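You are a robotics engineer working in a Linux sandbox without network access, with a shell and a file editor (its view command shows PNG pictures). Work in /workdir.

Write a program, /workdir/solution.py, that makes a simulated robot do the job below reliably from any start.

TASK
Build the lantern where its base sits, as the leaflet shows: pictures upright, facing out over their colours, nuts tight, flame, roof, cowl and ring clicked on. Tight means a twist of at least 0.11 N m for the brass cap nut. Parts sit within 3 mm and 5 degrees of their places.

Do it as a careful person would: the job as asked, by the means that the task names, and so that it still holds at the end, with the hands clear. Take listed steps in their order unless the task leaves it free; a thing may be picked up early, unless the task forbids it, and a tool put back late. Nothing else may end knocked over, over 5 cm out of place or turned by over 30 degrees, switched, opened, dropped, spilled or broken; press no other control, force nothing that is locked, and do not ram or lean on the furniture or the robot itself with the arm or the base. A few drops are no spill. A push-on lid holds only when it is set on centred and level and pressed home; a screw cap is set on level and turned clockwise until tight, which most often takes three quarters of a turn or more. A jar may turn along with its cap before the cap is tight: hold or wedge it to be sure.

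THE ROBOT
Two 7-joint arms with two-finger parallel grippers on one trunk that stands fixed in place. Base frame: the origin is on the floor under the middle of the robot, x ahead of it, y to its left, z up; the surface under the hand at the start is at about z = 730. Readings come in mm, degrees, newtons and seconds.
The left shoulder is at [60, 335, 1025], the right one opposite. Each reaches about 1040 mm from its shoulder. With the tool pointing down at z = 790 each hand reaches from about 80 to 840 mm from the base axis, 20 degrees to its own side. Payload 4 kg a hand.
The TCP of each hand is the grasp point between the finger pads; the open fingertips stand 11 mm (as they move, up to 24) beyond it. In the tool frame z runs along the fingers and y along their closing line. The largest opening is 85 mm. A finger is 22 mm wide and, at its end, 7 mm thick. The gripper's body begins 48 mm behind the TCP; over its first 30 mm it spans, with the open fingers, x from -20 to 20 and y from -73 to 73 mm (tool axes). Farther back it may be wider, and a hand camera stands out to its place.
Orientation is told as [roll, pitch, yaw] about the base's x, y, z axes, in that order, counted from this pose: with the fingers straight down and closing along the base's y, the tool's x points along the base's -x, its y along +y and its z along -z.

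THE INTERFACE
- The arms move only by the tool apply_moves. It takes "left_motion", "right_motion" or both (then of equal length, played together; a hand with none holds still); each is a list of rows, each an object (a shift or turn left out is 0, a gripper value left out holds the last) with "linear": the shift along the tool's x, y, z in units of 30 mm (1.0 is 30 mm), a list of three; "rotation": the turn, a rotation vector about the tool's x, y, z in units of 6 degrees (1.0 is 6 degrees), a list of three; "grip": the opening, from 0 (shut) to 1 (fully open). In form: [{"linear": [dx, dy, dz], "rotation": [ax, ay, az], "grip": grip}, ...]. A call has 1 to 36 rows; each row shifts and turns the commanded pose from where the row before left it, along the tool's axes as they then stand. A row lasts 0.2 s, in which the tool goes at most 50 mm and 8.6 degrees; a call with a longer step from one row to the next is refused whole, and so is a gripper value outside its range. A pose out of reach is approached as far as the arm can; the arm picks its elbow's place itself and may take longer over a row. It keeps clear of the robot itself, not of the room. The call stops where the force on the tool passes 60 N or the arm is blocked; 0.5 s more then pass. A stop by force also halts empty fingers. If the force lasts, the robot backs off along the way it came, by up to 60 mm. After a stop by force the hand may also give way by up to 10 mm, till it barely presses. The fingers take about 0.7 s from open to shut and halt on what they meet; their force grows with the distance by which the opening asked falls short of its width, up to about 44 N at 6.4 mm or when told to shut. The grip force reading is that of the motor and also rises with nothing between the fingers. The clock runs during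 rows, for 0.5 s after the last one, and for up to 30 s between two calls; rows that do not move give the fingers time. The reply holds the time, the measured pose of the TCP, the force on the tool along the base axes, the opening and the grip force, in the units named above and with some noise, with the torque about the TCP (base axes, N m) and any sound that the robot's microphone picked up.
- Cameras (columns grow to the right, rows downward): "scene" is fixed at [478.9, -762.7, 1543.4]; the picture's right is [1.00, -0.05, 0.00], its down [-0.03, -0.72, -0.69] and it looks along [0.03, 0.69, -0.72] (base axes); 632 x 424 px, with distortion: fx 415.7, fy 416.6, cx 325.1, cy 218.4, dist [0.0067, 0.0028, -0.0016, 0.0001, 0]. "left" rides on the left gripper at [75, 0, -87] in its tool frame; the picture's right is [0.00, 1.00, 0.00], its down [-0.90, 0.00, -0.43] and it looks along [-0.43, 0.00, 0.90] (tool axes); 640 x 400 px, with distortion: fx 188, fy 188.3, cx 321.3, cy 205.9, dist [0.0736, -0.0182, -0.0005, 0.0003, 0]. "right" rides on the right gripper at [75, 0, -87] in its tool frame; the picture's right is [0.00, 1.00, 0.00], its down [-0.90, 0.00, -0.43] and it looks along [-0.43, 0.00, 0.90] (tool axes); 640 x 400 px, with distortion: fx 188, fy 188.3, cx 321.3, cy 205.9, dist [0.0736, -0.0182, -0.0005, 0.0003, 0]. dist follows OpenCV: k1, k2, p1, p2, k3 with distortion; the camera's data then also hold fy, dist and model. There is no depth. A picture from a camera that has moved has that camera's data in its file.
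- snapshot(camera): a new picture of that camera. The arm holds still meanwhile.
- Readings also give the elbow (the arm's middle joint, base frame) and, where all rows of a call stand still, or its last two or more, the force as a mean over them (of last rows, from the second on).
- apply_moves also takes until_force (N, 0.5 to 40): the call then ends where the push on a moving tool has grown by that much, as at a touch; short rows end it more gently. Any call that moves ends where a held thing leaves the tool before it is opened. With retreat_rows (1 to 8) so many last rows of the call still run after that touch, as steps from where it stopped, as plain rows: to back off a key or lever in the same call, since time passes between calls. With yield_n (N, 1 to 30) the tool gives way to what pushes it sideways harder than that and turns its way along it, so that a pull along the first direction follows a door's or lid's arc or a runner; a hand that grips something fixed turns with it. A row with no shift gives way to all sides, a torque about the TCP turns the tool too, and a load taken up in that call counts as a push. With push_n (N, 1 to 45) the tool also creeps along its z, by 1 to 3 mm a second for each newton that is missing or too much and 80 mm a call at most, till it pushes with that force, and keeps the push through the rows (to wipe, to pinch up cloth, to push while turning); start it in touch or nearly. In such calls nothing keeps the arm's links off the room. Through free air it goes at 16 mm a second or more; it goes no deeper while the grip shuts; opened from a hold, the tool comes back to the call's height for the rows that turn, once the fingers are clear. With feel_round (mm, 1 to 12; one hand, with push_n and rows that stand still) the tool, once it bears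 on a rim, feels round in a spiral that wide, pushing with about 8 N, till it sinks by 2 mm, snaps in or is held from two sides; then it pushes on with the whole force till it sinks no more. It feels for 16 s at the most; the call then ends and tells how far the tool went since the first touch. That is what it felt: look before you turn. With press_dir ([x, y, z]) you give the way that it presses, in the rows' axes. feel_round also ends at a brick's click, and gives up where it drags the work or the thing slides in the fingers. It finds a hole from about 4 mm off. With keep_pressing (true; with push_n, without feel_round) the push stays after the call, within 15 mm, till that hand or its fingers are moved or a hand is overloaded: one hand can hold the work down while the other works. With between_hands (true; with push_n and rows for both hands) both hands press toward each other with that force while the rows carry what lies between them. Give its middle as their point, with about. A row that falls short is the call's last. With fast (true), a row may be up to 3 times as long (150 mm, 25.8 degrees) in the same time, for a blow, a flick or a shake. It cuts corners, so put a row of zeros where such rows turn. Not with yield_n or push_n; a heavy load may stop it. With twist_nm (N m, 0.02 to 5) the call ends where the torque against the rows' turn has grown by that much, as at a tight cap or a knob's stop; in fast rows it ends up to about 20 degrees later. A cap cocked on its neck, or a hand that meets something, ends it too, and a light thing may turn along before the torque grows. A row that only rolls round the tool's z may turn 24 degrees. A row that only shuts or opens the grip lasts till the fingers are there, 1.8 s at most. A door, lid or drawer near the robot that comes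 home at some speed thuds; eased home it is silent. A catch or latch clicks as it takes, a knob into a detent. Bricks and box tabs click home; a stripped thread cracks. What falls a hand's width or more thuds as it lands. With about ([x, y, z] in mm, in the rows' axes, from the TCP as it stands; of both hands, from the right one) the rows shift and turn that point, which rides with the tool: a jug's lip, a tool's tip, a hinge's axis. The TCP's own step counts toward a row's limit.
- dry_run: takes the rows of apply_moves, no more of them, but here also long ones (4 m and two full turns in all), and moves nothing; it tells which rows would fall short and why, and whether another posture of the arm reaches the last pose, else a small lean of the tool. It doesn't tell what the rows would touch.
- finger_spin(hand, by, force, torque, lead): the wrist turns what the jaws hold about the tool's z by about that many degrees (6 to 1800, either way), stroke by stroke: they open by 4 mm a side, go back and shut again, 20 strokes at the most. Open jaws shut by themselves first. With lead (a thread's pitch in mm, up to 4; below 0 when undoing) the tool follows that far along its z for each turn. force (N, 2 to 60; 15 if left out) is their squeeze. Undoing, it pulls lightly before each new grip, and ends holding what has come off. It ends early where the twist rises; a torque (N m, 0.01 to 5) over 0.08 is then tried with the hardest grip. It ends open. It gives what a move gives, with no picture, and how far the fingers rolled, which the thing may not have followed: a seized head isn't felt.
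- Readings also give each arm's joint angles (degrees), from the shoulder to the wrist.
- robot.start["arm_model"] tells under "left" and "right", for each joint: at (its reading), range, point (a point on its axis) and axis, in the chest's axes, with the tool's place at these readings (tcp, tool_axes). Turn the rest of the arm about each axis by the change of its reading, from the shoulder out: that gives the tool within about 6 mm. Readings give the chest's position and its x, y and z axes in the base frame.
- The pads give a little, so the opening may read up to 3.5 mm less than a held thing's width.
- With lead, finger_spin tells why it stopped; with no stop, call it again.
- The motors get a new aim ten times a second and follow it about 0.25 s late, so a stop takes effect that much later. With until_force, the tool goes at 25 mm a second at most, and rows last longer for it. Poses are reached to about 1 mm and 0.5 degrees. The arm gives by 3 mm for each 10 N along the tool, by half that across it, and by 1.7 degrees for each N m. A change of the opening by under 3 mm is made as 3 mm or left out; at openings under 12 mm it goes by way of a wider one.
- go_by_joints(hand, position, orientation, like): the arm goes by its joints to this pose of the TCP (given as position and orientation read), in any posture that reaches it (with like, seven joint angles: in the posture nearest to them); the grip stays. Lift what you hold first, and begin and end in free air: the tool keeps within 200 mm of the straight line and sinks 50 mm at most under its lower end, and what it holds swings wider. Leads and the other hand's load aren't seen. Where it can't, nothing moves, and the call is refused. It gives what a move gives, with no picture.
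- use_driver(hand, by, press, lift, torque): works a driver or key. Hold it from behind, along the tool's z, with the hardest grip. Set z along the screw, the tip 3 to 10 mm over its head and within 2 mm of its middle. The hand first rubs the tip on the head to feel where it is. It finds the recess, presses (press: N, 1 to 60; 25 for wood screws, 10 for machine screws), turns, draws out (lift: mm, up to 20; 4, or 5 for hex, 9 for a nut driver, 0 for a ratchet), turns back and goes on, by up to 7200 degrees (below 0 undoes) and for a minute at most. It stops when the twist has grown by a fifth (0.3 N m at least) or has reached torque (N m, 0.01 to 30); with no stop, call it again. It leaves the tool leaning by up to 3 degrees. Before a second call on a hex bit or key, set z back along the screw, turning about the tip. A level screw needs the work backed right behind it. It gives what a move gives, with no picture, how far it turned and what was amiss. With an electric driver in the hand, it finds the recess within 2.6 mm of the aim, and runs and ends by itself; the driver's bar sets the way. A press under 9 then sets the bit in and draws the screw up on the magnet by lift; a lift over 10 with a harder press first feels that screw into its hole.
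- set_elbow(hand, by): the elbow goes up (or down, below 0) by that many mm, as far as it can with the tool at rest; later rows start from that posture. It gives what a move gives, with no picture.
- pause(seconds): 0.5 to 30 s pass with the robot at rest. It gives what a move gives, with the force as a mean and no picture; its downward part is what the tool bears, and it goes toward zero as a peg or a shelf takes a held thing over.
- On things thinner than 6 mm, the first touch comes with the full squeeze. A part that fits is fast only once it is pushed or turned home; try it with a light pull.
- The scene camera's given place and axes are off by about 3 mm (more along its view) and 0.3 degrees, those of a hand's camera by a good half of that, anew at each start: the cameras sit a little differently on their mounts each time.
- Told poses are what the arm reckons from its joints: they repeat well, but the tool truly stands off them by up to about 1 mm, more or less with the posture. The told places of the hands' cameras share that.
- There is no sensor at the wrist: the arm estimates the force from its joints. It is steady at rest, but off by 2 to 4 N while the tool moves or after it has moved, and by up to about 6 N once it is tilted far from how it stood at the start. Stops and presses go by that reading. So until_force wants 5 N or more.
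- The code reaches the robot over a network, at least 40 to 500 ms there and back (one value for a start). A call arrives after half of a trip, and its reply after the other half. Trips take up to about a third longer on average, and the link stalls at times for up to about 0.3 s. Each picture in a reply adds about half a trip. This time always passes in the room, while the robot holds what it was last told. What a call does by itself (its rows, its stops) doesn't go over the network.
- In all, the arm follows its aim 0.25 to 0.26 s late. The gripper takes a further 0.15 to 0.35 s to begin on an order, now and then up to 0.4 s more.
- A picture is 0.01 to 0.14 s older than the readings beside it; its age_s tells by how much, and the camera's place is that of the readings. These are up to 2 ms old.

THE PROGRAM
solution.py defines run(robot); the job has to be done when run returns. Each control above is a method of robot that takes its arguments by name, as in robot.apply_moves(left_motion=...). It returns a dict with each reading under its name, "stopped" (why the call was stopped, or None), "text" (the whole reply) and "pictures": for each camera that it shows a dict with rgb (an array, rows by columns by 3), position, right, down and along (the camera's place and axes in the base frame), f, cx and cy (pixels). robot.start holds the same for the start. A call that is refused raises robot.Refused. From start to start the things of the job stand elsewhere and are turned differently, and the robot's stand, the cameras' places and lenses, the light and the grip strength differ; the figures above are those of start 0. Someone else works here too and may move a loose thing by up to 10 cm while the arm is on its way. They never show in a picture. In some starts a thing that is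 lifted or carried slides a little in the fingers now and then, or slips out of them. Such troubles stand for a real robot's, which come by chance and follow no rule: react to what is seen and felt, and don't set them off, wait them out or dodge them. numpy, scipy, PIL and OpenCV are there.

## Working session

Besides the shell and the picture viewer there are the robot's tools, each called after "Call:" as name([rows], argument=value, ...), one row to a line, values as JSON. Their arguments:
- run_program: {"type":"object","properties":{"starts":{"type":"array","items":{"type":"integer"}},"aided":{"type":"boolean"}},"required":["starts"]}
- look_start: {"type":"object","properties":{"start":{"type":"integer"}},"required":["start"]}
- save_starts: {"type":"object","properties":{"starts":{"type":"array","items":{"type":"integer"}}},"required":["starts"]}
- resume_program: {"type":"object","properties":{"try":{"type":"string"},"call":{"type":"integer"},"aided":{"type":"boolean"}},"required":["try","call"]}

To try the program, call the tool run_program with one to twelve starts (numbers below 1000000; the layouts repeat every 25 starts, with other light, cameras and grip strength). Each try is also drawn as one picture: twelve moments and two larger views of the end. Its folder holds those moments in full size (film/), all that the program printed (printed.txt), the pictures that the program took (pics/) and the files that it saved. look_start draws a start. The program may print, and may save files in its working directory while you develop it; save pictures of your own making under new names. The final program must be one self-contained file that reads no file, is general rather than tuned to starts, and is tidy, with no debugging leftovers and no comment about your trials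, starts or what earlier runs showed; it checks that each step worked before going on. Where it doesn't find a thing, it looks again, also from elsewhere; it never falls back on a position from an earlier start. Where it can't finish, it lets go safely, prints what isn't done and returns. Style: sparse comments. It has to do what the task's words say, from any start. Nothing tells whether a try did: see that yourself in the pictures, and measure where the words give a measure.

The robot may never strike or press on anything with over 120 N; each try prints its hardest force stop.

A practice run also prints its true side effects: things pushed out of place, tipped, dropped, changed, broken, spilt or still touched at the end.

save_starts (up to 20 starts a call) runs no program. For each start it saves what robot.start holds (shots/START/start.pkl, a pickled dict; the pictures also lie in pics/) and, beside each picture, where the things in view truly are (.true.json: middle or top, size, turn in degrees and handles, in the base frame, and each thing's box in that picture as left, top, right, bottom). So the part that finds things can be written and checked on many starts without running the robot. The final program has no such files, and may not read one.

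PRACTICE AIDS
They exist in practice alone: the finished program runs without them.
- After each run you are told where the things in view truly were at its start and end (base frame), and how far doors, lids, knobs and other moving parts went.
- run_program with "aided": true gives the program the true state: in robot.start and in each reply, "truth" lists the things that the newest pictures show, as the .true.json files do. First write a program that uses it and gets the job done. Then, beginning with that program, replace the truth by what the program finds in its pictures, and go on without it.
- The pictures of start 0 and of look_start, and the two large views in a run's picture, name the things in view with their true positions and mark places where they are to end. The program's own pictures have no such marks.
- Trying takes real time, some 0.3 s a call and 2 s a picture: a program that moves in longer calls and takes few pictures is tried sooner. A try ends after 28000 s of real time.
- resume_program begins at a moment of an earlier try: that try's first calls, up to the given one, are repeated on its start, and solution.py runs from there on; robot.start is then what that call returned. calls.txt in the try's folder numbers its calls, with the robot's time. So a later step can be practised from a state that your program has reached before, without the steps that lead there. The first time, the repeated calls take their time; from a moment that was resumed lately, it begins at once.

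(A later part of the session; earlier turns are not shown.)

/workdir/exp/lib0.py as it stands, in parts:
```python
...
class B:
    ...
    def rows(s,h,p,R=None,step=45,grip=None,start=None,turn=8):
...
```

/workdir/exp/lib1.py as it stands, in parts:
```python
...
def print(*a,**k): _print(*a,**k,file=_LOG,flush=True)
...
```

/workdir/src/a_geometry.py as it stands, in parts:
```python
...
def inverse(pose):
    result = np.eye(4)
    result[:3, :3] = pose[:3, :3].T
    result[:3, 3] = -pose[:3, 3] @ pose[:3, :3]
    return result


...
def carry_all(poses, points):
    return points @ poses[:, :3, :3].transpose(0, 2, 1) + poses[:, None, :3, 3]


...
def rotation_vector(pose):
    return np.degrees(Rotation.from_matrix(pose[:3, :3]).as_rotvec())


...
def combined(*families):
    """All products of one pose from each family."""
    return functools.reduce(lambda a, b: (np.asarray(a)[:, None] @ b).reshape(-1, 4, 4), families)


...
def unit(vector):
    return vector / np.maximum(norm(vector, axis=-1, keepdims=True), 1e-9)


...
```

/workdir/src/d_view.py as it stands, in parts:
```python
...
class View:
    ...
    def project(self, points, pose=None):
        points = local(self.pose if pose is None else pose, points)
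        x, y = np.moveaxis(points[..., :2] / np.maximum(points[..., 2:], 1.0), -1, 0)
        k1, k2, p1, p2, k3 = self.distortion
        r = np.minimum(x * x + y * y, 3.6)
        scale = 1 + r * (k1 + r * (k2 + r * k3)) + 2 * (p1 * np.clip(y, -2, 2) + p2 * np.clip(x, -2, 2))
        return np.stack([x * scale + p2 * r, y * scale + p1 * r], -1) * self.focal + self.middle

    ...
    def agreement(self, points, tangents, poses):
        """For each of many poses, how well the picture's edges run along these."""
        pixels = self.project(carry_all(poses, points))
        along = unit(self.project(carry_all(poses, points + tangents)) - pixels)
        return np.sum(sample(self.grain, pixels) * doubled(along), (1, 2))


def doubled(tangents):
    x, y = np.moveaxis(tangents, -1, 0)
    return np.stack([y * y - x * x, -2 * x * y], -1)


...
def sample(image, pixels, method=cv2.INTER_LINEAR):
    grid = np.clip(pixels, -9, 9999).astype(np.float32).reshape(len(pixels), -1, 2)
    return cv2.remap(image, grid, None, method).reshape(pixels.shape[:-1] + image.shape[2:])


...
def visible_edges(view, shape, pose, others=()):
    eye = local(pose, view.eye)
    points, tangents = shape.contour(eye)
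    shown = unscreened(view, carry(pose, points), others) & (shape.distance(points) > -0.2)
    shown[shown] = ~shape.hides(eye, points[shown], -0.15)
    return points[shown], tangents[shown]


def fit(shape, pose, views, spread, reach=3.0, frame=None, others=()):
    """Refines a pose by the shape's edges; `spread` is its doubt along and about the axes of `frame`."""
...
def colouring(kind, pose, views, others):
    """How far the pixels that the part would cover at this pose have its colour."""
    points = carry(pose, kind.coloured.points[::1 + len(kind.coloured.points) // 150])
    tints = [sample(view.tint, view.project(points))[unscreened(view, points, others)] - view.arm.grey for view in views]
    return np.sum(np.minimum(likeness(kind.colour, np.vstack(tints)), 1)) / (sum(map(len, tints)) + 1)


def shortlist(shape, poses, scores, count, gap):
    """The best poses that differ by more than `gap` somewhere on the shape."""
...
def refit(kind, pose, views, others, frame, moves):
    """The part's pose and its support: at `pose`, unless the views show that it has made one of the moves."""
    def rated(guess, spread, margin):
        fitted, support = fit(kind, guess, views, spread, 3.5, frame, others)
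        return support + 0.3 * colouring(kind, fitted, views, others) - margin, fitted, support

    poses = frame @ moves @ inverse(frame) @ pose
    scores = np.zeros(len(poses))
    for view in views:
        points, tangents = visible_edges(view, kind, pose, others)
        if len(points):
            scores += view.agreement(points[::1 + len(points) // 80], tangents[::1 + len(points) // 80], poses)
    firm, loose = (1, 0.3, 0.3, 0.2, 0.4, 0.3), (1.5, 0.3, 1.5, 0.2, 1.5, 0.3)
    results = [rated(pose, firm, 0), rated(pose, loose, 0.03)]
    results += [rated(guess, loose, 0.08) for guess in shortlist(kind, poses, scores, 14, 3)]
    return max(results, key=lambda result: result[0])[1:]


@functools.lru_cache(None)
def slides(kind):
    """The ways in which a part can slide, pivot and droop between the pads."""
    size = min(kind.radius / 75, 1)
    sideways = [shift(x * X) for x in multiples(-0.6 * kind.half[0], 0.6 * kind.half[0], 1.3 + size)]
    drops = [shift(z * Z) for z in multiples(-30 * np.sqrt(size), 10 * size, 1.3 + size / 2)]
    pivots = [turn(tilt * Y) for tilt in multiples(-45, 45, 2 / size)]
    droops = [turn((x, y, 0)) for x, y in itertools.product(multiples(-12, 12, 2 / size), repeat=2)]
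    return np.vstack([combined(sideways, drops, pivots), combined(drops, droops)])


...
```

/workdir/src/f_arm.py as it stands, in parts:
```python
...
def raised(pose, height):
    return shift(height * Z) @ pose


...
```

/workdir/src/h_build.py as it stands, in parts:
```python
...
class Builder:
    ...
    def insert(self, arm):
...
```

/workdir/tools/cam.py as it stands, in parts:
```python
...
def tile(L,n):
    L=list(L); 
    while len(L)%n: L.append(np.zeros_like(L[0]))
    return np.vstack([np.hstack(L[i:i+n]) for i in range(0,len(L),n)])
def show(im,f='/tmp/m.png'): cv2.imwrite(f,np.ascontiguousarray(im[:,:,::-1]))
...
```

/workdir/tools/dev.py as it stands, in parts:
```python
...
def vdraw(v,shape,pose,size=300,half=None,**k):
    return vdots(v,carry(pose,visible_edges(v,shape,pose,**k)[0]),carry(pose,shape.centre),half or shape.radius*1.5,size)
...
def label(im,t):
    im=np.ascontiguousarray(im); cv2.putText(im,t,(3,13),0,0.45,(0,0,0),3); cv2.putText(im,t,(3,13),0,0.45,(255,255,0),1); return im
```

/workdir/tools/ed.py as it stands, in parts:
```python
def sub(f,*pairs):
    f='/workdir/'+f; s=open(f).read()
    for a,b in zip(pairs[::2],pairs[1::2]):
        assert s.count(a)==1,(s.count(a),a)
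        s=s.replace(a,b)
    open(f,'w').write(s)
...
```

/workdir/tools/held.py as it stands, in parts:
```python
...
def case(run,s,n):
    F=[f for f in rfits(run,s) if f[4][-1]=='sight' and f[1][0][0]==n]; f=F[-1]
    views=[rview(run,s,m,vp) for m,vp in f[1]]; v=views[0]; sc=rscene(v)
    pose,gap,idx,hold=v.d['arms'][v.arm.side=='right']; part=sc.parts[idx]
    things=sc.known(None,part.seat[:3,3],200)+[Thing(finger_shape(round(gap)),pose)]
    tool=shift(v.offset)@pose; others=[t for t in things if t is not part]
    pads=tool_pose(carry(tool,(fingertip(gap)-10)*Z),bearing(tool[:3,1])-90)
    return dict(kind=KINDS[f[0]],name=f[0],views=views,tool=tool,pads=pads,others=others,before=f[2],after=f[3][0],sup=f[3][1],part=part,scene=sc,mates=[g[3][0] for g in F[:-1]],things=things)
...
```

```bash
cd /workdir && cat dev/log.py tools/smoke.py tools/fake.py tools/held.py tools/heldtest.py tools/dev.py tools/ed.py tools/mk.sh tools/ev.sh tools/w.sh
```

```text
# ================================================================ development logging (not in the final program)
import os, pickle, time, traceback, sys
np.set_printoptions(precision=1, suppress=True, linewidth=200)
_T0 = time.time(); _LOG = open('log.txt', 'w'); _say = print
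_START = int(os.getcwd().split('start')[-1]) if 'start' in os.getcwd() else -1
_S = {'b': None, 'n': 0, 't': 0, 'stack': [], 'truth': []}
def print(*a):
    _say('%6.1f' % _S['t'], *a, file=_LOG, flush=True)
_KN = {id(v): k for k, v in list(globals().items()) if isinstance(v, Kind)}
def _pz(pose): return '%s t%.1f@%.0f' % (pose[:3, 3], angle(pose[:3, 2], Z), bearing(pose[:3, 2]))
def _truth(part):
    tt = [t for t in _S['truth'] or [] if part.name in t['name'] and 'centre' in t]
    if not tt or part.pose is None: return ''
    t = min(tt, key=lambda t: norm(t['centre'] - part.centre))
    return 'TRUE-est %s tilt %s/%.1f yaw %s' % (t['centre'] - part.centre, t.get('tilt'), angle(part.pose[:3, 2], Z), t.get('yaw'))
_call = Arm.call
class _Stop(BaseException): pass
LIMIT, REAL = 3900, 7000
def _logged_call(self, control, **k):
    before = self.reply
    if _S['t'] > LIMIT or time.time() - _T0 > REAL: raise _Stop()
    try:
        return _call(self, control, **k)
    finally:
        r, h = self.reply, self.side
        if r is not before:
            old, _S['t'], _S['truth'] = _S['truth'] or [], r['time'], r.get('truth')
            held = [a.part.name for a in _S['b'].arms if a.part]
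            for a, b in zip(old, _S['truth'] or []):
                if a['name'] == b['name'] and not any(n in a['name'] for n in held) and norm(np.subtract(a['centre'], b['centre'])) > 4: print('MOVED', a['name'], a['centre'], b['centre'], b.get('tilt'), '/'.join(_S['stack']))
            ex = [l for l in r['text'].split('\n') if l and not l.startswith(('time', 'left_', 'right_', 'chest', 'left joints', 'right joints'))]
            rows = k.get(h + '_motion', [])
            o = {a: b for a, b in k.items() if a not in (h + '_motion', 'press_dir', 'position', 'orientation', 'like', 'hand')}
            print('   ', h[0], '/'.join(_S['stack'][-1:]), len(rows) or control, o or '', self.pose[:3, 3], np.array(r[h + '_orientation']), 'F', np.array(r[h + '_contact_force']),
                  'M', r[h + '_moment'], 'g', r[h + '_finger_gap'], r[h + '_grasp_force'], 'q', np.round(r[h + '_joint angles']).astype(int), *ex)
Arm.call = _logged_call
def _look(self):
    r = self.robot.snapshot(camera=self.side); p = dict(r['pictures'][self.side]); v = View(p, self)
    _S['truth'] = r.get('truth'); _S['n'] += 1; v.n = _S['n']; sc = _S['b'].scene
    p['rgb'] = cv2.imencode('.png', p['rgb'], [cv2.IMWRITE_PNG_COMPRESSION, 1])[1]
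    os.makedirs('v', exist_ok=True)
    pickle.dump(dict(picture=p, side=self.side, pose=self.pose, gap=self.gap, bias=self.bias, mount=self.mount, grey=self.grey, truth=r.get('truth'), tag=list(_S['stack']),
                     site=sc and sc.site, poses=sc and [q.pose for q in sc.parts], seats=sc and [q.seat for q in sc.parts], time=_S['t'],
                     arms=[(a.pose, a.gap, a.part and sc.parts.index(a.part), a.hold) for a in _S['b'].arms]), open('v/%d.pkl' % v.n, 'wb'))
    print('    look', v.n, self.side[0], '/'.join(_S['stack']))
    return v
Arm.look = _look
_fit = fit
def fit(shape, pose, views, *a, **k):
    out = _fit(shape, pose, views, *a, **k)
    if _S['stack'] and _S['stack'][-1] not in ('recognise', 'held'):
        print('  fit', _KN.get(id(shape)), [v.n for v in views], 'sup %.2f' % out[1], 'd', out[0][:3, 3] - pose[:3, 3], 'rot', rotation_vector(out[0] @ inverse(pose)), '->', _pz(out[0]), 'off', *[v.offset for v in views if v.offset.any()])
        pickle.dump((_KN.get(id(shape)), [(v.n, v.pose) for v in views], pose, out, list(_S['stack'])), open('fits.pkl', 'ab'))
    return out
_held = fit_held
def fit_held(shape, pose, views, *a):
    _S['stack'].append('held'); t0 = time.process_time()
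    try: out = _held(shape, pose, views, *a)
    finally: _S['stack'].pop()
    sup = _fit(shape, out, views, [0.01] * 6, 1, others=a[1])[1]
    print('  held', _KN.get(id(shape)), [v.n for v in views], 'sup %.2f' % sup, 'd', out[:3, 3] - pose[:3, 3], 'rot', rotation_vector(out @ inverse(pose)), 'off', *[v.offset for v in views], 'cpu %.0f' % (time.process_time() - t0))
    pickle.dump((_KN.get(id(shape)), [(v.n, v.pose) for v in views], pose, (out, sup), list(_S['stack'])), open('fits.pkl', 'ab'))
    return out
def _wrap(cls, name, after=None):
    if not hasattr(cls, name): return
    f = getattr(cls, name)
    def g(self, *a, **k):
        _S['stack'].append(name); t0 = time.process_time()
        try:
            out = f(self, *a, **k)
        finally:
            _S['stack'].pop()
        if after: after(self, out, time.process_time() - t0, *a, **k)
        return out
    setattr(cls, name, g)
def _rec(self, out, dt, part, views, spot, *a, **k):
    print('  recognise', part.name, [v.n for v in views], spot, k or '', 'score %.2f' % out[0], carry(out[1], part.shape.centre), 'tilt %.0f' % angle(out[1][:3, 2], Z), 'cpu %.0f' % dt)
    pickle.dump((_KN.get(id(part.shape)), [(v.n, v.pose) for v in views], spot, out[::-1], _S['stack'] + ['recognise']), open('fits.pkl', 'ab'))
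def _surv(self, out, dt):
    print('SITE', _pz(self.scene.site), 'yaw %.2f' % bearing(self.scene.site[:3, 0]), [(a.bias, a.mount[:3, 3]) for a in self.arms], 'cpu %.0f' % dt)
    pickle.dump([p.pose for p in self.scene.parts], open('found.pkl', 'wb'))
    for p in self.scene.parts: print('FOUND', p.name, None if p.pose is None else '%s %.0f' % (p.centre, angle(p.pose[:3, 2], Z)))
def _pick(self, out, dt, part, t):
    print('PICKED', part.name, t.arm.side, 'cost %.1f' % t.cost, 'open', t.opening, 'lean %.0f->%.0f' % (angle((part.origin @ t.grip)[:3, 2], -Z), angle((t.goal @ t.grip)[:3, 2], -Z)), _truth(part))
def _sight(self, out, dt, arm, *a, **k):
    print('SIGHT', arm.part.name, 'part', _pz(arm.part.pose), 'seat', _pz(out), 'yaw %.1f/%.1f' % (bearing(arm.part.pose[:3, 0]), bearing(out[:3, 0])), _truth(arm.part))
_wrap(Scene, 'recognise', _rec); _wrap(Builder, 'survey', _surv); _wrap(Builder, 'pick', _pick); _wrap(Builder, 'sight', _sight)
_wrap(Builder, 'locate', lambda s, o, dt, part, *a: print('LOCATED', part.name, part.centre, 'cpu %.0f' % dt, _truth(part)))
_wrap(Builder, 'lower', lambda s, o, dt, arm, *a: print('LOWERED', arm.part.name, 'proud %.1f' % o, _truth(arm.part)))
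_wrap(Builder, 'install', lambda s, o, dt, part: print('DONE', part.name, 'real %d' % (time.time() - _T0), _truth(part)))
_wrap(Arm, 'bear_down'); _wrap(Arm, 'unfold', lambda s, o, dt, *a: print('UNFOLDED', s.side, '/'.join(_S['stack'])))
def _manages(self, poses):
    t0 = time.time(); rows = rows_through([self.aim] + poses[:-1:1 + len(poses) // 35] + poses[-1:])
    text = self.robot.dry_run(**{self.side + '_motion': rows})['text']; _S['dry'] = _S.get('dry', 0) + time.time() - t0
    if 'fall short' in text: print('SHORT', self.side, '/'.join(_S['stack']), len(rows), text[-170:], 'real %d' % _S['dry'])
    return 'fall short' not in text
Arm.manages = _manages
for _n in 'calibrate tour search track_down inspect release put_down post_helper insert tighten recover set_aside park move lift confirm press grip_seated'.split(): _wrap(Builder, _n)
_persist = Builder.persist
TRIES = 6
def _go_on(self, step, part, **k):
    try:
        return _persist(self, step, part, TRIES)
    except Exception as e:
        print('GAVE UP', part.name, e if isinstance(e, (Mishap, Lost)) else traceback.format_exc()); _say('GAVE UP', part.name)
        _S['fails'] = _S.get('fails', 0) + 1
        if _S['fails'] > GO_ON: raise _Stop()
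        try: self.recover()
        except Mishap as m:
            print('recover failed', m)
            for a in self.arms:
                a.part = None; a.aim = a.pose; a.set_gap(a.gap + 12); a.follow([a.eased(raised(a.aim, max(0, 1000 - a.aim[2, 3])))])
GO_ON = 1
Builder.persist = _go_on
_init = Builder.__init__
def _new(self, robot):
    _S['b'] = self; _init(self, robot)
Builder.__init__ = _new
_run = run
def run(robot):
    try: _run(robot)
    except _Stop: _say('GUARD')
    except Exception as e:
        print(traceback.format_exc()); _say('CRASH', repr(e)[:100])
"""Runs the dev build (solution.py) on the fake robot; real perception code is executed once per kind, results ignored."""
import sys,os,time; sys.path.insert(0,'/workdir/tools')
import fake,pickle,numpy as np
n=int(sys.argv[1]) if len(sys.argv)>1 else 8
os.makedirs(f'/tmp/smoke_start{n}',exist_ok=True); os.chdir(f'/tmp/smoke_start{n}')
G={'__name__':'sol'}; exec(compile(open('/workdir/solution.py').read(),'/workdir/solution.py','exec'),G)
poses=pickle.load(open(f'/workdir/tools/found{n}.pkl','rb')); site=fake.shift(660,-25+fake.Y0.get(n,0),759)
r=fake.Robot(n); B,S=G['Builder'],G['Scene']; seen={}
def once(f,result,k=2):
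    def g(*a,**kw):
        seen[f]=seen.get(f,0)+1
        if seen[f]<=k: f(*a,**kw)
        return result(*a,**kw)
    return g
G['find_base']=once(G['find_base'],lambda *a:site); G['calibrate']=once(G['calibrate'],lambda *a:(np.eye(4),site,0.8))
fn='_fit' if '_fit' in G else 'fit'; G[fn]=once(G[fn],lambda s,p,*a,**k:(p,0.8),150)
def disc(self,parts,views):
    for p in parts: p.pose=poses[self.parts.index(p)]
def sp(self,views):
    for p,k in zip([p for p in self.parts if p.mark],(2,1,0,3)): p.pose=site@G['RACKS'][k]; p.certain=True
    return True
S.discover=once(S.discover,disc); S.sort_panels=once(S.sort_panels,sp); S.recognise=once(S.recognise,lambda s,p,*a,**k:(0.8,np.eye(4) if p.pose is None else p.pose),20)
S.anchor=once(S.anchor,lambda s,v,*a:setattr(v,'offset',np.zeros(3)),30)
pick,init=B.take_hold,B.__init__
def p2(s,a,t,w): r.width=w; return pick(s,a,t,w)
def i2(s,robot): r.b=s; init(s,robot)
B.take_hold,B.__init__=p2,i2
G['run'](r); print('sim',int(r.t),'calls',r.n,'pics',r.pics)
if os.path.exists('log.txt'): os.system('grep -A12 -E "Traceback|Trouble|GAVE" log.txt | cut -c1-200 | head -40; grep -c DONE log.txt')
"""Kinematic dry run of the whole builder with perception replaced by stored poses."""
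import sys,time; sys.path.insert(0,'/workdir/tools')
import dev
from dev import *
cv2.setNumThreads(1)
class Robot:
    class Refused(Exception): pass
    def __init__(s,n):
        s.start=start(n); s.T={h:rpy(s.start[h+'_position'],s.start[h+'_orientation']) for h in('left','right')}; s.g={'left':85,'right':85}; s.t=0; s.n=0; s.pics=0; s.width=0; s.twists=0
    def reply(s,stopped=None,text=''):
        r={'stopped':stopped,'text':text,'time':s.t}; s.n+=1; s.t+=0.3
        for h,T in s.T.items():
            r[h+'_position']=list(T[:3,3]); r[h+'_orientation']=list(Rotation.from_matrix((T@DOWN)[:3,:3]).as_euler('xyz',degrees=True)); r[h+'_finger_gap']=s.g[h]
            r[h+'_contact_force']=[0,0,0]; r[h+'_moment']=[0,0,0]; r[h+'_grasp_force']=0; r[h+'_joint angles']=[1]*7; r[h+'_elbow']=[0,0,1400]
        return r
    def apply_moves(s,**k):
        for h in s.T:
            for row in k.get(h+'_motion',[]):
                l=np.array(row.get('linear',[0,0,0]))*30; a=np.array(row.get('rotation',[0,0,0]))*6; f=3 if k.get('fast') else 1
                assert norm(l)<=50*f and norm(a)<=8.6*f,(l,a)
                s.T[h]=s.T[h]@shift(l)@turn(a); s.t+=max(0.2,norm(l)/25*('until_force' in k))
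                if 'grip' in row: s.g[h]=max(row['grip']*85,s.width); s.t+=0.5
                arm=[a for a in s.b.arms if a.side==h][0]
                if arm.strain(s.T[h])>3: print('   strain',h,np.round(arm.posture(s.T[h])))
        s.t+=0.5
        return s.reply(text='heard: snap' if sys._getframe(4).f_code.co_name=='bear_down' or sys._getframe(5).f_code.co_name=='bear_down' else '')
    def go_by_joints(s,hand,position,orientation,like): s.T[hand]=rpy(position,orientation); s.t+=8; return s.reply()
    def dry_run(s,**k): assert len(list(k.values())[0])<=36; return {'text':'every row is in reach'}
    def pause(s,seconds): s.t+=seconds; return s.reply()
    def finger_spin(s,hand,**k): s.t+=10; s.g[hand]=28; return s.reply(text='the twist at the wrist rose to the torque asked for')
    def snapshot(s,camera):
        p=dict(s.start['pictures'][camera]); T=s.T[camera]; s.pics+=1
        p['position']=carry(T,CAMERA_AT); R=T[:3,:3]; p['right']=R@Y; p['down']=R@[-.9026,0,-.4305]; p['along']=R@[-.4305,0,.9026]
        return {'pictures':{camera:p},'text':'','stopped':None}
def go(n,only=None):
    poses=pickle.load(open(f'/workdir/tools/found{n}.pkl','rb')); site=shift(660,-25+Y0.get(n,0),759)
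    r=Robot(n); b=r.b=Builder(r)
    dev.find_base=lambda *a: site
    dev.calibrate=lambda *a:(np.eye(4),site,0.8)
    dev.fit=lambda shape,pose,*a,**k:(pose,0.8)
    def disc(self,parts,views):
        for p in parts:
            p.pose=poses[self.parts.index(p)]
            if p.pose is None: p.pose=self.laid(p.shape,turn(p.shape.tilts[1]*X),carry(site,(-150,-450,0)))
    def sp(self,views):
        for p,rack in zip([p for p in self.parts if p.mark],[RACKS[i] for i in (2,1,0,3)]): p.pose=site@rack; p.certain=True
        return True
    dev.fit_held=lambda shape,pose,*a:pose
    Scene.discover=disc; Scene.sort_panels=sp; Scene.recognise=lambda self,part,*a,**k:(0.8,part.pose); Scene.anchor=lambda *a:None
    def wrap(name):
        f=getattr(Builder,name)
        def g(*a,**k):
            t0=time.time()
            if name=='take_hold': r.width=a[2]
            if name=='pick':
                part,t=a[:2]; r.width=t.width; T=part.pose@t.grip; E=t.goal@t.grip
                print('%5.0fs %-12s at %s tilt %3.0f | %-5s cost %.1f open %d lean %2.0f->%2.0f post %s -> %s grip %s%s'%(r.t,part.name,np.round(part.centre),angle(part.pose[:3,2],Z),t.arm.side,t.cost,t.opening,angle(T[:3,2],-Z),angle(E[:3,2],-Z),np.round(t.arm.posture(T)),np.round(t.arm.posture(E)),np.round(t.grip[:3,3]),'' if apart(t.goal,part.seat)[0]<1 else ' DETOUR %s'%np.round(t.goal[:3,3])),flush=True)
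            out=f(b,*a,**k)
            if time.time()-t0>8: print('      slow',name,int(time.time()-t0))
            if name=='post_helper' and out is None: print('      no helper')
            if name=='inspect' and len(out)<3: print('      few views',len(out))
            return out
        setattr(b,name,g)
    for nm in 'pick','plan','post_helper','inspect','move','take_hold': wrap(nm)
    t0=time.time()
    try: b.build()
    except (Mishap,Lost) as m: print('STOP',m)
    print('start',n,'sim',int(r.t),'calls',r.n,'pics',r.pics,'cpu',int(time.time()-t0))
if __name__=='__main__':
    for n in map(int,sys.argv[1:]): go(n)
"""Collects the sights of runs as test cases."""
import sys,re; sys.path.insert(0,'/workdir/tools')
from dev import *
def cases(run,s):
    return [f for f in rfits(run,s) if f[4][-1]=='sight' and f[0] and not isinstance(f[2],tuple)]
def case(run,s,n):
    F=[f for f in rfits(run,s) if f[4][-1]=='sight' and f[1][0][0]==n]; f=F[-1]
    views=[rview(run,s,m,vp) for m,vp in f[1]]; v=views[0]; sc=rscene(v)
    pose,gap,idx,hold=v.d['arms'][v.arm.side=='right']; part=sc.parts[idx]
    things=sc.known(None,part.seat[:3,3],200)+[Thing(finger_shape(round(gap)),pose)]
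    tool=shift(v.offset)@pose; others=[t for t in things if t is not part]
    pads=tool_pose(carry(tool,(fingertip(gap)-10)*Z),bearing(tool[:3,1])-90)
    return dict(kind=KINDS[f[0]],name=f[0],views=views,tool=tool,pads=pads,others=others,before=f[2],after=f[3][0],sup=f[3][1],part=part,scene=sc,mates=[g[3][0] for g in F[:-1]],things=things)
def index():
    out=[]
    for f in sorted(glob.glob('/workdir/runs/01[68]_start*/log.txt')+glob.glob('/workdir/runs/019_start*/log.txt')+glob.glob('/workdir/runs/02*_start*/log.txt')):
        run=int(f.split('/')[-2][:3]); s=int(f.split('start')[1].split('/')[0]); cur=None; k=0; last=None
        for l in open(f):
            if 'PICKED' in l: k=0; cur=None
            if m:=re.search(r'held (\w+) \[(\d+)',l): cur=dict(run=run,s=s,n=int(m[2]),name=m[1],k=k,proud=None); out.append(cur); k+=1
            if m:=re.search(r' [lr] (insert|lower) \d+ (?:\{.*?\})? *\[(.*?)\] \[(.*?)\]',l):
                p=rpy(np.array(m[2].split(),float),np.array(m[3].split(),float))
                if cur and m[1]=='lower' and 'aimed' not in cur: cur['aimed'],cur['next']=last,p
                last=p
            if (m:=re.search(r'LOWERED .* proud ([-\d.]+)',l)) and cur and cur['proud'] is None: cur['proud']=float(m[1])
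    return out
if __name__=='__main__':
    I=index(); pickle.dump(I,open('/tmp/index.pkl','wb')); import collections; print(collections.Counter(c['name'] for c in I))
import sys,time; sys.path.insert(0,'/workdir/tools')
from held import *
I=pickle.load(open('/tmp/index.pkl','rb')); SP=eval(os.environ.get('SP','(1.5,.3,1.5,.2,1.5,.3)'))
for name in sys.argv[2:]:
    C=[c for c in I if c['name']==name and c['k']==0 and c['proud'] is not None and c['proud']<3][:int(sys.argv[1])]
    rs=np.random.RandomState(1); E=[]; t0=time.time(); bad=[]
    for c in C:
        d=case(c['run'],c['s'],c['n']); K=d['kind']; size=min(K.radius,75)/75; e=[]
        for j in range(3):
            m=[np.eye(4),shift(0,0,rs.uniform(3,24*size**.7))@turn(rs.normal(0,2)*Y),shift(rs.uniform(-.3,.3)*K.half[0],0,rs.uniform(0,10*size))@turn(rs.uniform(-25,25)*Y)][j]
            g=d['pads']@m@inverse(d['pads'])@(d['after'] if j else d['before'])
            p,sup=refit(K,g,d['views'],d['others'],d['pads'],slides(K))
            dd=p[:3,3]-d['after'][:3,3]; e+=[norm(dd[:2]),abs(dd[2]),angle(p[:3,2],d['after'][:3,2])]
            if e[-3]>1.2 or e[-2]>2 or e[-1]>4: bad.append('%d:%d/%d(%.1f,%.1f,%.0f)'%(c['s'],c['n'],j,*e[-3:]))
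        E.append(e)
    print(name,len(C),len(slides(K)),'%.1fs'%((time.time()-t0)/3/len(C)),'med',np.median(E,0),'bad',len(bad),*bad[:12],flush=True)
import sys,glob; sys.path.insert(0,'/workdir/tools')
from cam import pk,tile,show,crop,proj,start,ortho,onz,tri
import pickle,os
try: os.remove('/tmp/m.png')
except OSError: pass
for f in sorted(glob.glob('/workdir/src/*.py')): exec(compile(open(f).read(),f,'exec'))
np.set_printoptions(precision=2,suppress=True,linewidth=150)
from cal0 import adj
CAL=pickle.load(open('/workdir/tools/cal_start0.pkl','rb'))
def pic0(run,n):
    p=pk(run,n)
    if 'pictures' in p: side,p=list(p['pictures'].items())[0]; p['side']=side
    return adj(p,CAL[p['side']])
def dots(p,P,centre,half,size=450,col=(255,0,0)):
    im,M=crop(p,centre,half,size); im=im.copy()
    if len(P):
        for u,v in proj(p,P)@M[:,:2].T+M[:,2]:
            if abs(u)<5000 and abs(v)<5000: cv2.circle(im,(int(u*16),int(v*16)),14,col,-1,cv2.LINE_AA,4)
    return im[::-1,::-1].copy()
def vis(p,shape,pose):
    eye=local(pose,p['position']); P,T=shape.contour(eye); k=~shape.hides(eye,P,-0.15)
    return carry(pose,P[k]),T[k]@pose[:3,:3].T
def rpy(pos,o):
    T=shift(pos); T[:3,:3]=Rotation.from_euler('xyz',o,degrees=True).as_matrix(); return T@DOWN
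class FakeArm:
    def __init__(s): s.bias=np.zeros(3); s.mount=np.eye(4)
Y0={1:-100,23:-100,7:-50,8:-50,2:50,4:50,5:50,9:50,19:100,22:100}
SURV=[1,2,4,5,6,8,9,10,12,19,22,23]
def mkview(p,arms):
    if p['side']=='scene': v=View(p)
    else:
        a=arms[p['side']]; a.pose=shift(p['tool'][0]+a.bias); a.pose[:3,:3]=p['tool'][1]; a.gap=p['gap']; v=View(p,a)
    v.truth=p.get('truth'); return v
def survey(s):
    arms={'left':FakeArm(),'right':FakeArm()}; V={}
    for f in sorted(glob.glob(f'/workdir/runs/01[02]_start{s}/*.pkl')): V[f.split('/')[-1][:-4]]=mkview(pickle.load(open(f,'rb')),arms)
    return arms,V
def vdots(v,P,centre,half,size=300,col=(255,0,0),im=None):
    u=v.project(np.array(centre,float)); s=size/(2*half*v.scale(centre)); M=np.array([[s,0,size/2-s*u[0]],[0,s,size/2-s*u[1]]])
    im=cv2.warpAffine(np.clip(v.rgb if im is None else im,0,255).astype(np.uint8),M,(size,size),flags=cv2.INTER_CUBIC)
    if len(P):
        for a,b in v.project(P)@M[:,:2].T+M[:,2]:
            if abs(a)<5000 and abs(b)<5000: cv2.circle(im,(int(a*16),int(b*16)),13,col,-1,cv2.LINE_AA,4)
    return im[::-1,::-1].copy()
def vdraw(v,shape,pose,size=300,half=None,**k):
    return vdots(v,carry(pose,visible_edges(v,shape,pose,**k)[0]),carry(pose,shape.centre),half or shape.radius*1.5,size)
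def calibrated(s):
    arms,V=survey(s); site=shift(660,-25+Y0.get(s,0),759)
    for side,a in arms.items():
        a.mount,a.site,a.sup=calibrate([v for n,v in V.items() if n[:2]=='c'+side[0]],site@nudge(np.array([1.5,-1.5,0,0,0,1]))); a.bias=site[:3,3]-a.site[:3,3]
    return arms,V,site
def truths(V):
    out={}
    for v in V.values():
        for t in v.truth or []:
            if not any(k[0]==t['name'] and norm(np.subtract(k[1],t['centre']))<12 for k in out): out[t['name'],tuple(t['centre'])]=t
    return list(out.values())
NAMES={'cup':CUP,'body':BODY,'battery':BATTERY,'flame':FLAME,'cowl':COWL,'ring':RING,'nut':NUT,'roof':ROOF}
def mkscene(s):
    arms,V,site=calibrated(s); sc=Scene(site); hv=[v for v in V.values() if v.arm]
    P=carry(site,plane(BOARD_LOW,BOARD_HIGH,10,BOARD).reshape(-1,3))
    for a in arms.values(): a.grey=np.median(np.vstack([sample(v.tint,v.project(P))[v.shows(P)] for v in hv if v.arm is a]),0)
    sc.sort_panels(hv)
    return arms,V,hv,sc
KINDS={k:v for k,v in globals().items() if isinstance(v,Kind)}
def rview(run,s,n,pose=None):
    d=pickle.load(open(f'/workdir/runs/{run:03d}_start{s}/v/{n}.pkl','rb')); a=FakeArm()
    a.pose,a.gap,a.bias,a.mount,a.grey,a.side=d['pose'],d['gap'],d['bias'],d['mount'],d['grey'],d['side']
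    if 'survey' in d['tag']:
        fs=sorted(glob.glob(f'/workdir/runs/{run:03d}_start{s}/v/*.pkl'),key=lambda f:int(f.split('/')[-1][:-4]))
        e=next(e for e in (pickle.load(open(f,'rb')) for f in fs[n:]) if e['side']==a.side and 'survey' not in e['tag'])
        a.pose=shift(e['bias']-a.bias)@a.pose; a.bias,a.mount,a.grey=e['bias'],e['mount'],e['grey']; d['site']=e['site']
    p=dict(d['picture']); p['rgb']=cv2.imdecode(p['rgb'],1); v=View(p,a); v.d=d; v.n=n; v.truth=d['truth']
    if pose is not None: v.offset=pose[:3,3]-v.pose[:3,3]
    return v
def rscene(v):
    sc=Scene(v.d['site'])
    for p,a,b in zip(sc.parts,v.d['poses'],v.d['seats']): p.pose,p.seat=a,b
    return sc
def rfits(run,s):
    f=open(f'/workdir/runs/{run:03d}_start{s}/fits.pkl','rb'); out=[]
    try:
        while True: out.append(pickle.load(f))
    except EOFError: return out
def label(im,t):
    im=np.ascontiguousarray(im); cv2.putText(im,t,(3,13),0,0.45,(0,0,0),3); cv2.putText(im,t,(3,13),0,0.45,(255,255,0),1); return im
def sub(f,*pairs):
    f='/workdir/'+f; s=open(f).read()
    for a,b in zip(pairs[::2],pairs[1::2]):
        assert s.count(a)==1,(s.count(a),a)
        s=s.replace(a,b)
    open(f,'w').write(s)
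def between(f,a,b,new):
    "replace from the start of a up to the start of b (None: end of file)"
    f='/workdir/'+f; s=open(f).read(); assert s.count(a)==1,(s.count(a),a)
    i=s.index(a); j=len(s) if b is None else s.index(b,i+1)
    open(f,'w').write(s[:i]+new+s[j:])
#!/bin/bash
cd /workdir; cat src/*.py dev/log.py "$@" > solution.py; python -m py_compile solution.py && wc -l solution.py
#!/bin/bash
# ev.sh RUN START [T0 T1]: events
awk -v a=${3:-0} -v b=${4:-99999} '$1+0>=a && $1+0<=b' /workdir/runs/0$1_start$2/log.txt | grep -E "${P:-PICKED|Trouble|GAVE|DONE|CLICK|LOWERED|Traceback|Stopped|Not done}" | sed -E 's/ +/ /g; s/\[ /[/g; s/ \]/]/g; s/ yaw [-0-9.]+$//; s/TRUE-est/T/; s/real [0-9]+//' | cut -c1-${C:-110}
#!/bin/bash
# w.sh RUN START T0 T1 [cols]: log window without joint angles
awk -v a=$3 -v b=$4 '$1+0>=a && $1+0<=b' /workdir/runs/0$1_start$2/log.txt | sed -E 's/ q \[[^]]*\]//; s/  +/ /g; s/\[ /[/g; s/ \]/]/g; s/stopped: the force on the tool changed/FORCE/; s/\{.until_force.: ([0-9]+)\}/uf\1/' | if [ -z "$M" ]; then sed -E 's/ M \[[^]]*\]//'; else cat; fi | grep -v " look " | cut -c1-${5:-190}
```

```bash
cd /workdir && python - <<'E'
import sys; sys.path.insert(0,'tools')
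from ed import *
sub('src/d_view.py','''    poses = frame @ moves @ inverse(frame) @ pose
    scores = np.zeros(len(poses))
    for view in views:
        points, tangents = visible_edges(view, kind, pose, others)
        if len(points):
            scores += view.agreement(points[::1 + len(points) // 80], tangents[::1 + len(points) // 80], poses)
    firm, loose = (1, 0.3, 0.3, 0.2, 0.4, 0.3), (1.5, 0.3, 1.5, 0.2, 1.5, 0.3)
    results = [rated(pose, firm, 0), rated(pose, loose, 0.03)]
    results += [rated(guess, loose, 0.08) for guess in shortlist(kind, poses, scores, 14, 3)]
    return max(results, key=lambda result: result[0])[1:]
''','''    firm, loose = (1, 0.3, 0.3, 0.2, 0.4, 0.3), (1.5, 0.3, 1.5, 0.2, 1.5, 0.3)
    results = [rated(pose, firm, 0), rated(pose, loose, 0.03)]
    edges = [[rows[::1 + len(rows) // 80] for rows in visible_edges(view, kind, pose, others)] for view in views]
    for family in moves:
        poses = frame @ family @ inverse(frame) @ pose
        scores = sum(view.agreement(*seen, poses) for view, seen in zip(views, edges))
        results += [rated(guess, loose, 0.08) for guess in shortlist(kind, poses, scores, int(np.log(len(poses))) + 1, 3)]
    return max(results, key=lambda result: result[0])[1:]
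''','''        pixels = self.project(carry_all(poses, points))
        along = unit(self.project(carry_all(poses, points + tangents)) - pixels)
        return np.sum(sample(self.grain, pixels) * doubled(along), (1, 2))
''','''        scores = np.zeros(len(poses))
        for first in range(0, len(poses) if len(points) else 0, 1000):
            pixels, ahead = (self.project(carry_all(poses[first:first + 1000], p)) for p in (points, points + tangents))
            scores[first:first + 1000] = np.sum(sample(self.grain, pixels) * doubled(unit(ahead - pixels)), (1, 2))
        return scores
''','''    return np.vstack([combined(sideways, drops, pivots), combined(drops, droops)])''','''    return np.array(drops), combined(sideways, drops, pivots), combined(drops, droops)''')
E
cat > /tmp/real.py <<'E'
import sys,time; sys.path.insert(0,'/workdir/tools')
from held import *
ims=[]
for run,s,n in [(16,108,151),(16,105,172),(18,301,72),(18,301,74),(18,301,76),(18,311,82),(18,311,84)]:
    try: d=case(run,s,n)
    except Exception as e: print(run,s,n,e); continue
    t0=time.time(); p,sup=refit(d['kind'],d['before'],d['views'],d['others'],d['pads'],slides(d['kind']))
    print(s,n,d['name'],'d',p[:3,3]-d['before'][:3,3],'rot',rotation_vector(p@inverse(d['before'])),'sup %.2f'%sup,'old d',d['after'][:3,3]-d['before'][:3,3],'%.1fs'%(time.time()-t0))
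    ims+=[label(vdraw(v,d['kind'],p,260,others=d['others']),f'{s}:{v.n}') for v in d['views']]
show(tile(ims,5))
E
grep -n "def tile\|def show" -A4 tools/cam.py; OMP_NUM_THREADS=1 python /tmp/real.py
```

```text
30:def tile(L,n):
31-    L=list(L); 
32-    while len(L)%n: L.append(np.zeros_like(L[0]))
33-    return np.vstack([np.hstack(L[i:i+n]) for i in range(0,len(L),n)])
34:def show(im,f='/tmp/m.png'): cv2.imwrite(f,np.ascontiguousarray(im[:,:,::-1]))
35-def pk(run,n):
36-    import glob
37-    return pickle.load(open(glob.glob(f'/workdir/runs/{run:03d}_*')[0]+f'/{n}.pkl','rb'))
38-def crop(p,P,half,size=400):
108 151 NUT d [ 0.77 -0.69 -3.31] rot [0.11 0.13 0.  ] sup 0.33 old d [-0.38 -0.51 -8.08] 0.7s
105 172 FRAME d [ -0.31  -0.52 -11.51] rot [-8.09  0.09  0.13] sup 0.62 old d [ -0.24  -0.79 -11.81] 1.8s
301 72 POST d [ 1.57  0.17 -0.03] rot [ 0.1  -0.29 -0.06] sup 0.39 old d [ 0.13  0.12 -0.03] 0.8s
301 74 POST d [-19.68   0.32   6.51] rot [ 0.18 13.21 -0.05] sup 0.40 old d [-2.22  0.14 -0.  ] 1.3s
301 76 POST d [-0.14  0.3   0.01] rot [ 0.1   0.12 -0.02] sup 0.43 old d [-0.39  0.28 -0.  ] 1.0s
311 82 POST d [-2.23  0.3  -1.08] rot [0.13 1.12 0.01] sup 0.42 old d [-1.24  0.39 -0.04] 1.2s
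311 84 POST d [-1.16  0.26 -2.21] rot [ 0.02  0.67 -0.11] sup 0.49 old d [-1.42  0.14 -0.03] 0.9s
```

View /tmp/m.png

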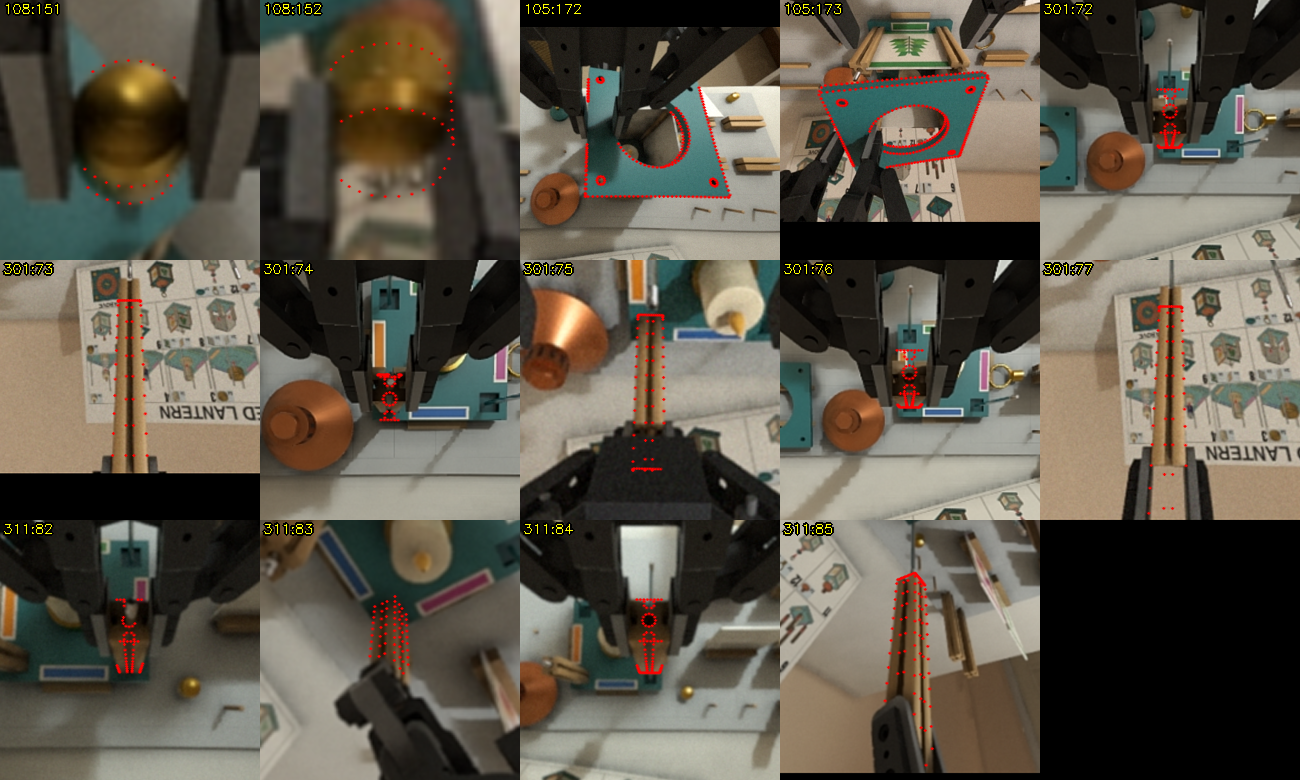

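```bash
cd /workdir && cat > /tmp/real2.py <<'E'
import sys,time; sys.path.insert(0,'/workdir/tools')
from held import *
for run,s,n,zs in [(16,108,151,range(0,-14,-2)),(18,301,72,range(0,-30,-3)),(18,301,76,range(0,-30,-3)),(18,311,82,range(0,-9,-1))]:
    d=case(run,s,n); K=d['kind']; print(s,n)
    edges=[[rows[::1 + len(rows) // 80] for rows in visible_edges(v, K, d['before'], d['others'])] for v in d['views']]
    for z in zs:
        g=raised(d['before'],z)
        p,sup=fit(K,g,d['views'],(1.5,.3,1.5,.2,1.5,.3),3.5,d['pads'],d['others'])
        print('  ',z,'agree',np.array([v.agreement(*e,g[None])[0] for v,e in zip(d['views'],edges)]),[len(e[0]) for e in edges],'->',p[:3,3]-d['before'][:3,3],'sup %.2f'%sup,np.array([fit(K,p,[v],[.01]*6,1,others=d['others'])[1] for v in d['views']]),[len(visible_edges(v,K,p,d['others'])[0]) for v in d['views']],'col %.2f'%colouring(K,p,d['views'],d['others']))
E
OMP_NUM_THREADS=1 python /tmp/real2.py
```

```text
108 151
   0 agree [9.55 0.57] [27, 45] -> [ 0.77 -0.69 -3.31] sup 0.33 [0.32 0.26] [25, 46] col 0.80
   -2 agree [11.11  4.37] [27, 45] -> [ 0.74 -0.6  -3.79] sup 0.35 [0.33 0.26] [26, 46] col 0.80
   -4 agree [13.46  7.41] [27, 45] -> [ 0.66 -0.5  -4.13] sup 0.35 [0.35 0.25] [26, 46] col 0.80
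   -6 agree [15.66 11.44] [27, 45] -> [-0.14  0.08 -7.93] sup 0.46 [0.43 0.38] [26, 50] col 0.89
   -8 agree [16.29 18.38] [27, 45] -> [-0.23  0.1  -8.1 ] sup 0.45 [0.41 0.39] [27, 51] col 0.90
   -10 agree [14.84 21.05] [27, 45] -> [-0.23  0.17 -8.29] sup 0.45 [0.42 0.39] [26, 51] col 0.90
   -12 agree [12.58 17.97] [27, 45] -> [-0.46  0.45 -9.94] sup 0.35 [0.4  0.26] [27, 52] col 0.91
301 72
   0 agree [ 0.55 17.61] [40, 54] -> [ 2.06  0.15 -0.44] sup 0.42 [0.31 0.51] [80, 54] col 0.61
   -3 agree [ 1.18 19.1 ] [40, 54] -> [ 2.08  0.17 -1.56] sup 0.42 [0.3  0.53] [81, 54] col 0.61
   -6 agree [ 1.69 19.83] [40, 54] -> [ 1.73  0.13 -6.6 ] sup 0.43 [0.33 0.53] [86, 58] col 0.60
   -9 agree [ 3.36 19.2 ] [40, 54] -> [  1.58   0.18 -10.41] sup 0.47 [0.38 0.53] [86, 58] col 0.59
   -12 agree [ 5.67 18.95] [40, 54] -> [  1.44   0.19 -12.87] sup 0.50 [0.41 0.55] [86, 60] col 0.60
   -15 agree [ 7.19 19.48] [40, 54] -> [  1.3    0.14 -15.93] sup 0.50 [0.42 0.54] [88, 60] col 0.61
   -18 agree [ 7.34 23.73] [40, 54] -> [  1.1    0.11 -19.71] sup 0.53 [0.49 0.52] [90, 62] col 0.61
   -21 agree [ 5.91 26.  ] [40, 54] -> [  0.96   0.1  -22.41] sup 0.59 [0.53 0.6 ] [91, 64] col 0.61
   -24 agree [ 3.97 19.89] [40, 54] -> [  1.09   0.11 -22.68] sup 0.59 [0.53 0.6 ] [91, 64] col 0.61
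   -27 agree [ 2.45 17.25] [40, 54] -> [  0.79  -0.01 -27.35] sup 0.50 [0.5  0.46] [94, 84] col 0.58
301 76
   0 agree [-0.77 19.39] [40, 62] -> [-0.17  0.28  0.9 ] sup 0.43 [0.36 0.46] [80, 62] col 0.57
   -3 agree [-0.09 20.08] [40, 62] -> [-0.44  0.29 -2.32] sup 0.50 [0.42 0.49] [82, 63] col 0.57
   -6 agree [ 0.92 22.61] [40, 62] -> [-0.57  0.25 -5.47] sup 0.45 [0.4  0.46] [82, 79] col 0.58
   -9 agree [ 1.91 21.03] [40, 62] -> [-0.73  0.31 -8.57] sup 0.43 [0.41 0.4 ] [84, 81] col 0.58
   -12 agree [ 2.99 21.92] [40, 62] -> [ -0.93   0.38 -12.19] sup 0.45 [0.45 0.44] [87, 80] col 0.57
   -15 agree [ 4.21 21.68] [40, 62] -> [ -1.04   0.31 -15.12] sup 0.46 [0.48 0.42] [90, 85] col 0.59
   -18 agree [ 4.84 25.01] [40, 62] -> [ -1.21   0.35 -18.09] sup 0.45 [0.5 0.4] [90, 115] col 0.62
   -21 agree [ 4.16 29.46] [40, 62] -> [ -1.34   0.31 -22.5 ] sup 0.57 [0.55 0.54] [91, 139] col 0.61
   -24 agree [ 2.62 26.29] [40, 62] -> [ -1.33   0.3  -22.66] sup 0.57 [0.55 0.55] [91, 139] col 0.61
   -27 agree [ 0.88 20.55] [40, 62] -> [ -1.45   0.4  -26.13] sup 0.51 [0.55 0.46] [93, 140] col 0.59
311 82
   0 agree [12.44 19.  ] [62, 59] -> [-2.23  0.3  -1.08] sup 0.42 [0.35 0.41] [59, 59] col 0.78
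   -1 agree [13.44 18.89] [62, 59] -> [-2.18  0.31 -2.12] sup 0.42 [0.37 0.43] [58, 58] col 0.81
   -2 agree [14.05 18.79] [62, 59] -> [-1.89  0.33 -2.85] sup 0.42 [0.38 0.42] [58, 59] col 0.80
   -3 agree [14.43 18.72] [62, 59] -> [-1.63  0.32 -3.7 ] sup 0.42 [0.37 0.42] [57, 55] col 0.80
   -4 agree [14.07 18.65] [62, 59] -> [-1.61  0.3  -4.33] sup 0.43 [0.37 0.42] [56, 55] col 0.80
   -5 agree [13.14 18.58] [62, 59] -> [-1.49  0.29 -4.89] sup 0.43 [0.38 0.41] [55, 55] col 0.80
   -6 agree [11.56 18.48] [62, 59] -> [-1.31  0.28 -5.43] sup 0.43 [0.38 0.41] [56, 55] col 0.79
   -7 agree [ 9.66 18.35] [62, 59] -> [-1.21  0.27 -5.9 ] sup 0.42 [0.39 0.4 ] [56, 56] col 0.79
   -8 agree [ 7.93 18.2 ] [62, 59] -> [-0.96  0.26 -6.48] sup 0.42 [0.38 0.39] [55, 56] col 0.78
```

```bash
cd /workdir && sed -i 's/pads=tool_pose(carry(tool,(fingertip(gap)-10)\*Z),bearing(tool\[:3,1\])-90)/pads=shift(carry(tool,(fingertip(gap)-10)*Z))@turn((bearing(tool[:3,1])-90)*Z)/' tools/held.py && OMP_NUM_THREADS=1 python /tmp/real.py && (OMP_NUM_THREADS=1 python tools/heldtest.py 30 POST NUT CUP BODY BATTERY FLAME > /tmp/a.txt & OMP_NUM_THREADS=1 python tools/heldtest.py 24 PANEL FRAME ROOF COWL RING > /tmp/b.txt; wait; cat /tmp/a.txt /tmp/b.txt)
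```

```text
108 151 NUT d [-0.19  0.11 -7.96] rot [-0.41 -0.47  0.  ] sup 0.46 old d [-0.38 -0.51 -8.08] 0.7s
105 172 FRAME d [ -0.31  -0.52 -11.51] rot [-8.09  0.09  0.13] sup 0.62 old d [ -0.24  -0.79 -11.81] 1.8s
301 72 POST d [  1.03   0.1  -22.55] rot [ 0.06 -0.95 -0.08] sup 0.59 old d [ 0.13  0.12 -0.03] 0.9s
301 74 POST d [ -3.95   0.13 -20.92] rot [ 0.03  0.95 -0.07] sup 0.49 old d [-2.22  0.14 -0.  ] 1.3s
301 76 POST d [ -1.33   0.29 -22.69] rot [ 0.06  0.23 -0.01] sup 0.57 old d [-0.39  0.28 -0.  ] 1.0s
311 82 POST d [-2.23  0.3  -1.09] rot [0.13 1.12 0.01] sup 0.42 old d [-1.24  0.39 -0.04] 1.2s
311 84 POST d [-1.16  0.26 -2.21] rot [ 0.02  0.67 -0.11] sup 0.49 old d [-1.42  0.14 -0.03] 0.9s
POST 30 3 0.7s med [0.23 0.09 0.09 0.2  0.59 0.16 0.19 0.51 0.13] bad 7 100:89/1(1.3,0.9,1) 102:79/1(2.7,1.1,2) 102:79/2(2.8,1.2,2) 105:65/1(0.3,6.4,0) 105:70/2(0.7,4.0,0) 105:80/2(1.4,0.0,1) 108:86/1(0.3,3.0,0)
NUT 30 3 0.6s med [0.   0.   0.   0.15 0.17 0.47 0.32 0.12 0.97] bad 2 105:189/2(3.1,0.1,21) 112:136/1(2.6,0.6,15)
CUP 24 3 0.9s med [0.   0.   0.   0.23 0.17 0.31 0.23 0.15 0.21] bad 0
BODY 22 3 0.9s med [0.   0.   0.   0.11 0.14 0.16 0.12 0.14 0.13] bad 0
BATTERY 21 3 0.8s med [0.27 0.1  0.32 0.91 0.23 1.17 1.06 0.24 1.25] bad 16 100:67/1(1.3,0.3,2) 112:51/1(1.5,0.2,2) 112:51/2(2.0,0.3,2) 122:46/0(1.3,0.5,2) 300:58/1(1.5,0.1,2) 300:58/2(1.6,0.1,2) 301:55/1(1.4,1.6,1) 301:55/2(1.5,1.6,1) 307:47/1(2.2,0.4,3) 307:47/2(2.3,0.4,3) 310:56/2(3.2,0.7,4) 317:50/0(3.6,0.5,4)
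FLAME 23 3 0.9s med [0.   0.   0.   0.19 0.22 0.39 0.2  0.18 0.51] bad 0
PANEL 24 3 1.0s med [0.03 0.02 0.01 0.13 0.21 0.12 0.15 0.18 0.13] bad 0
FRAME 23 3 1.7s med [0.   0.   0.   0.08 0.05 0.1  0.08 0.05 0.09] bad 0
ROOF 21 3 1.7s med [0.   0.   0.   0.08 0.08 0.15 0.09 0.08 0.15] bad 0
COWL 22 3 0.9s med [0.   0.   0.   0.11 0.17 0.44 0.1  0.12 0.37] bad 0
RING 18 3 0.7s med [0.   0.   0.01 0.16 0.2  0.68 0.82 0.24 1.07] bad 19 108:198/1(2.1,0.8,1) 108:198/2(2.0,0.9,2) 112:213/0(1.3,0.8,5) 112:213/1(1.1,0.8,4) 121:205/0(1.6,0.9,0) 121:205/2(12.8,0.1,23) 301:242/0(1.6,1.3,0) 301:242/1(1.3,0.9,2) 301:242/2(2.7,2.2,0) 313:170/0(1.2,0.1,2) 313:170/1(5.0,2.3,3) 313:170/2(0.9,2.9,22)
```

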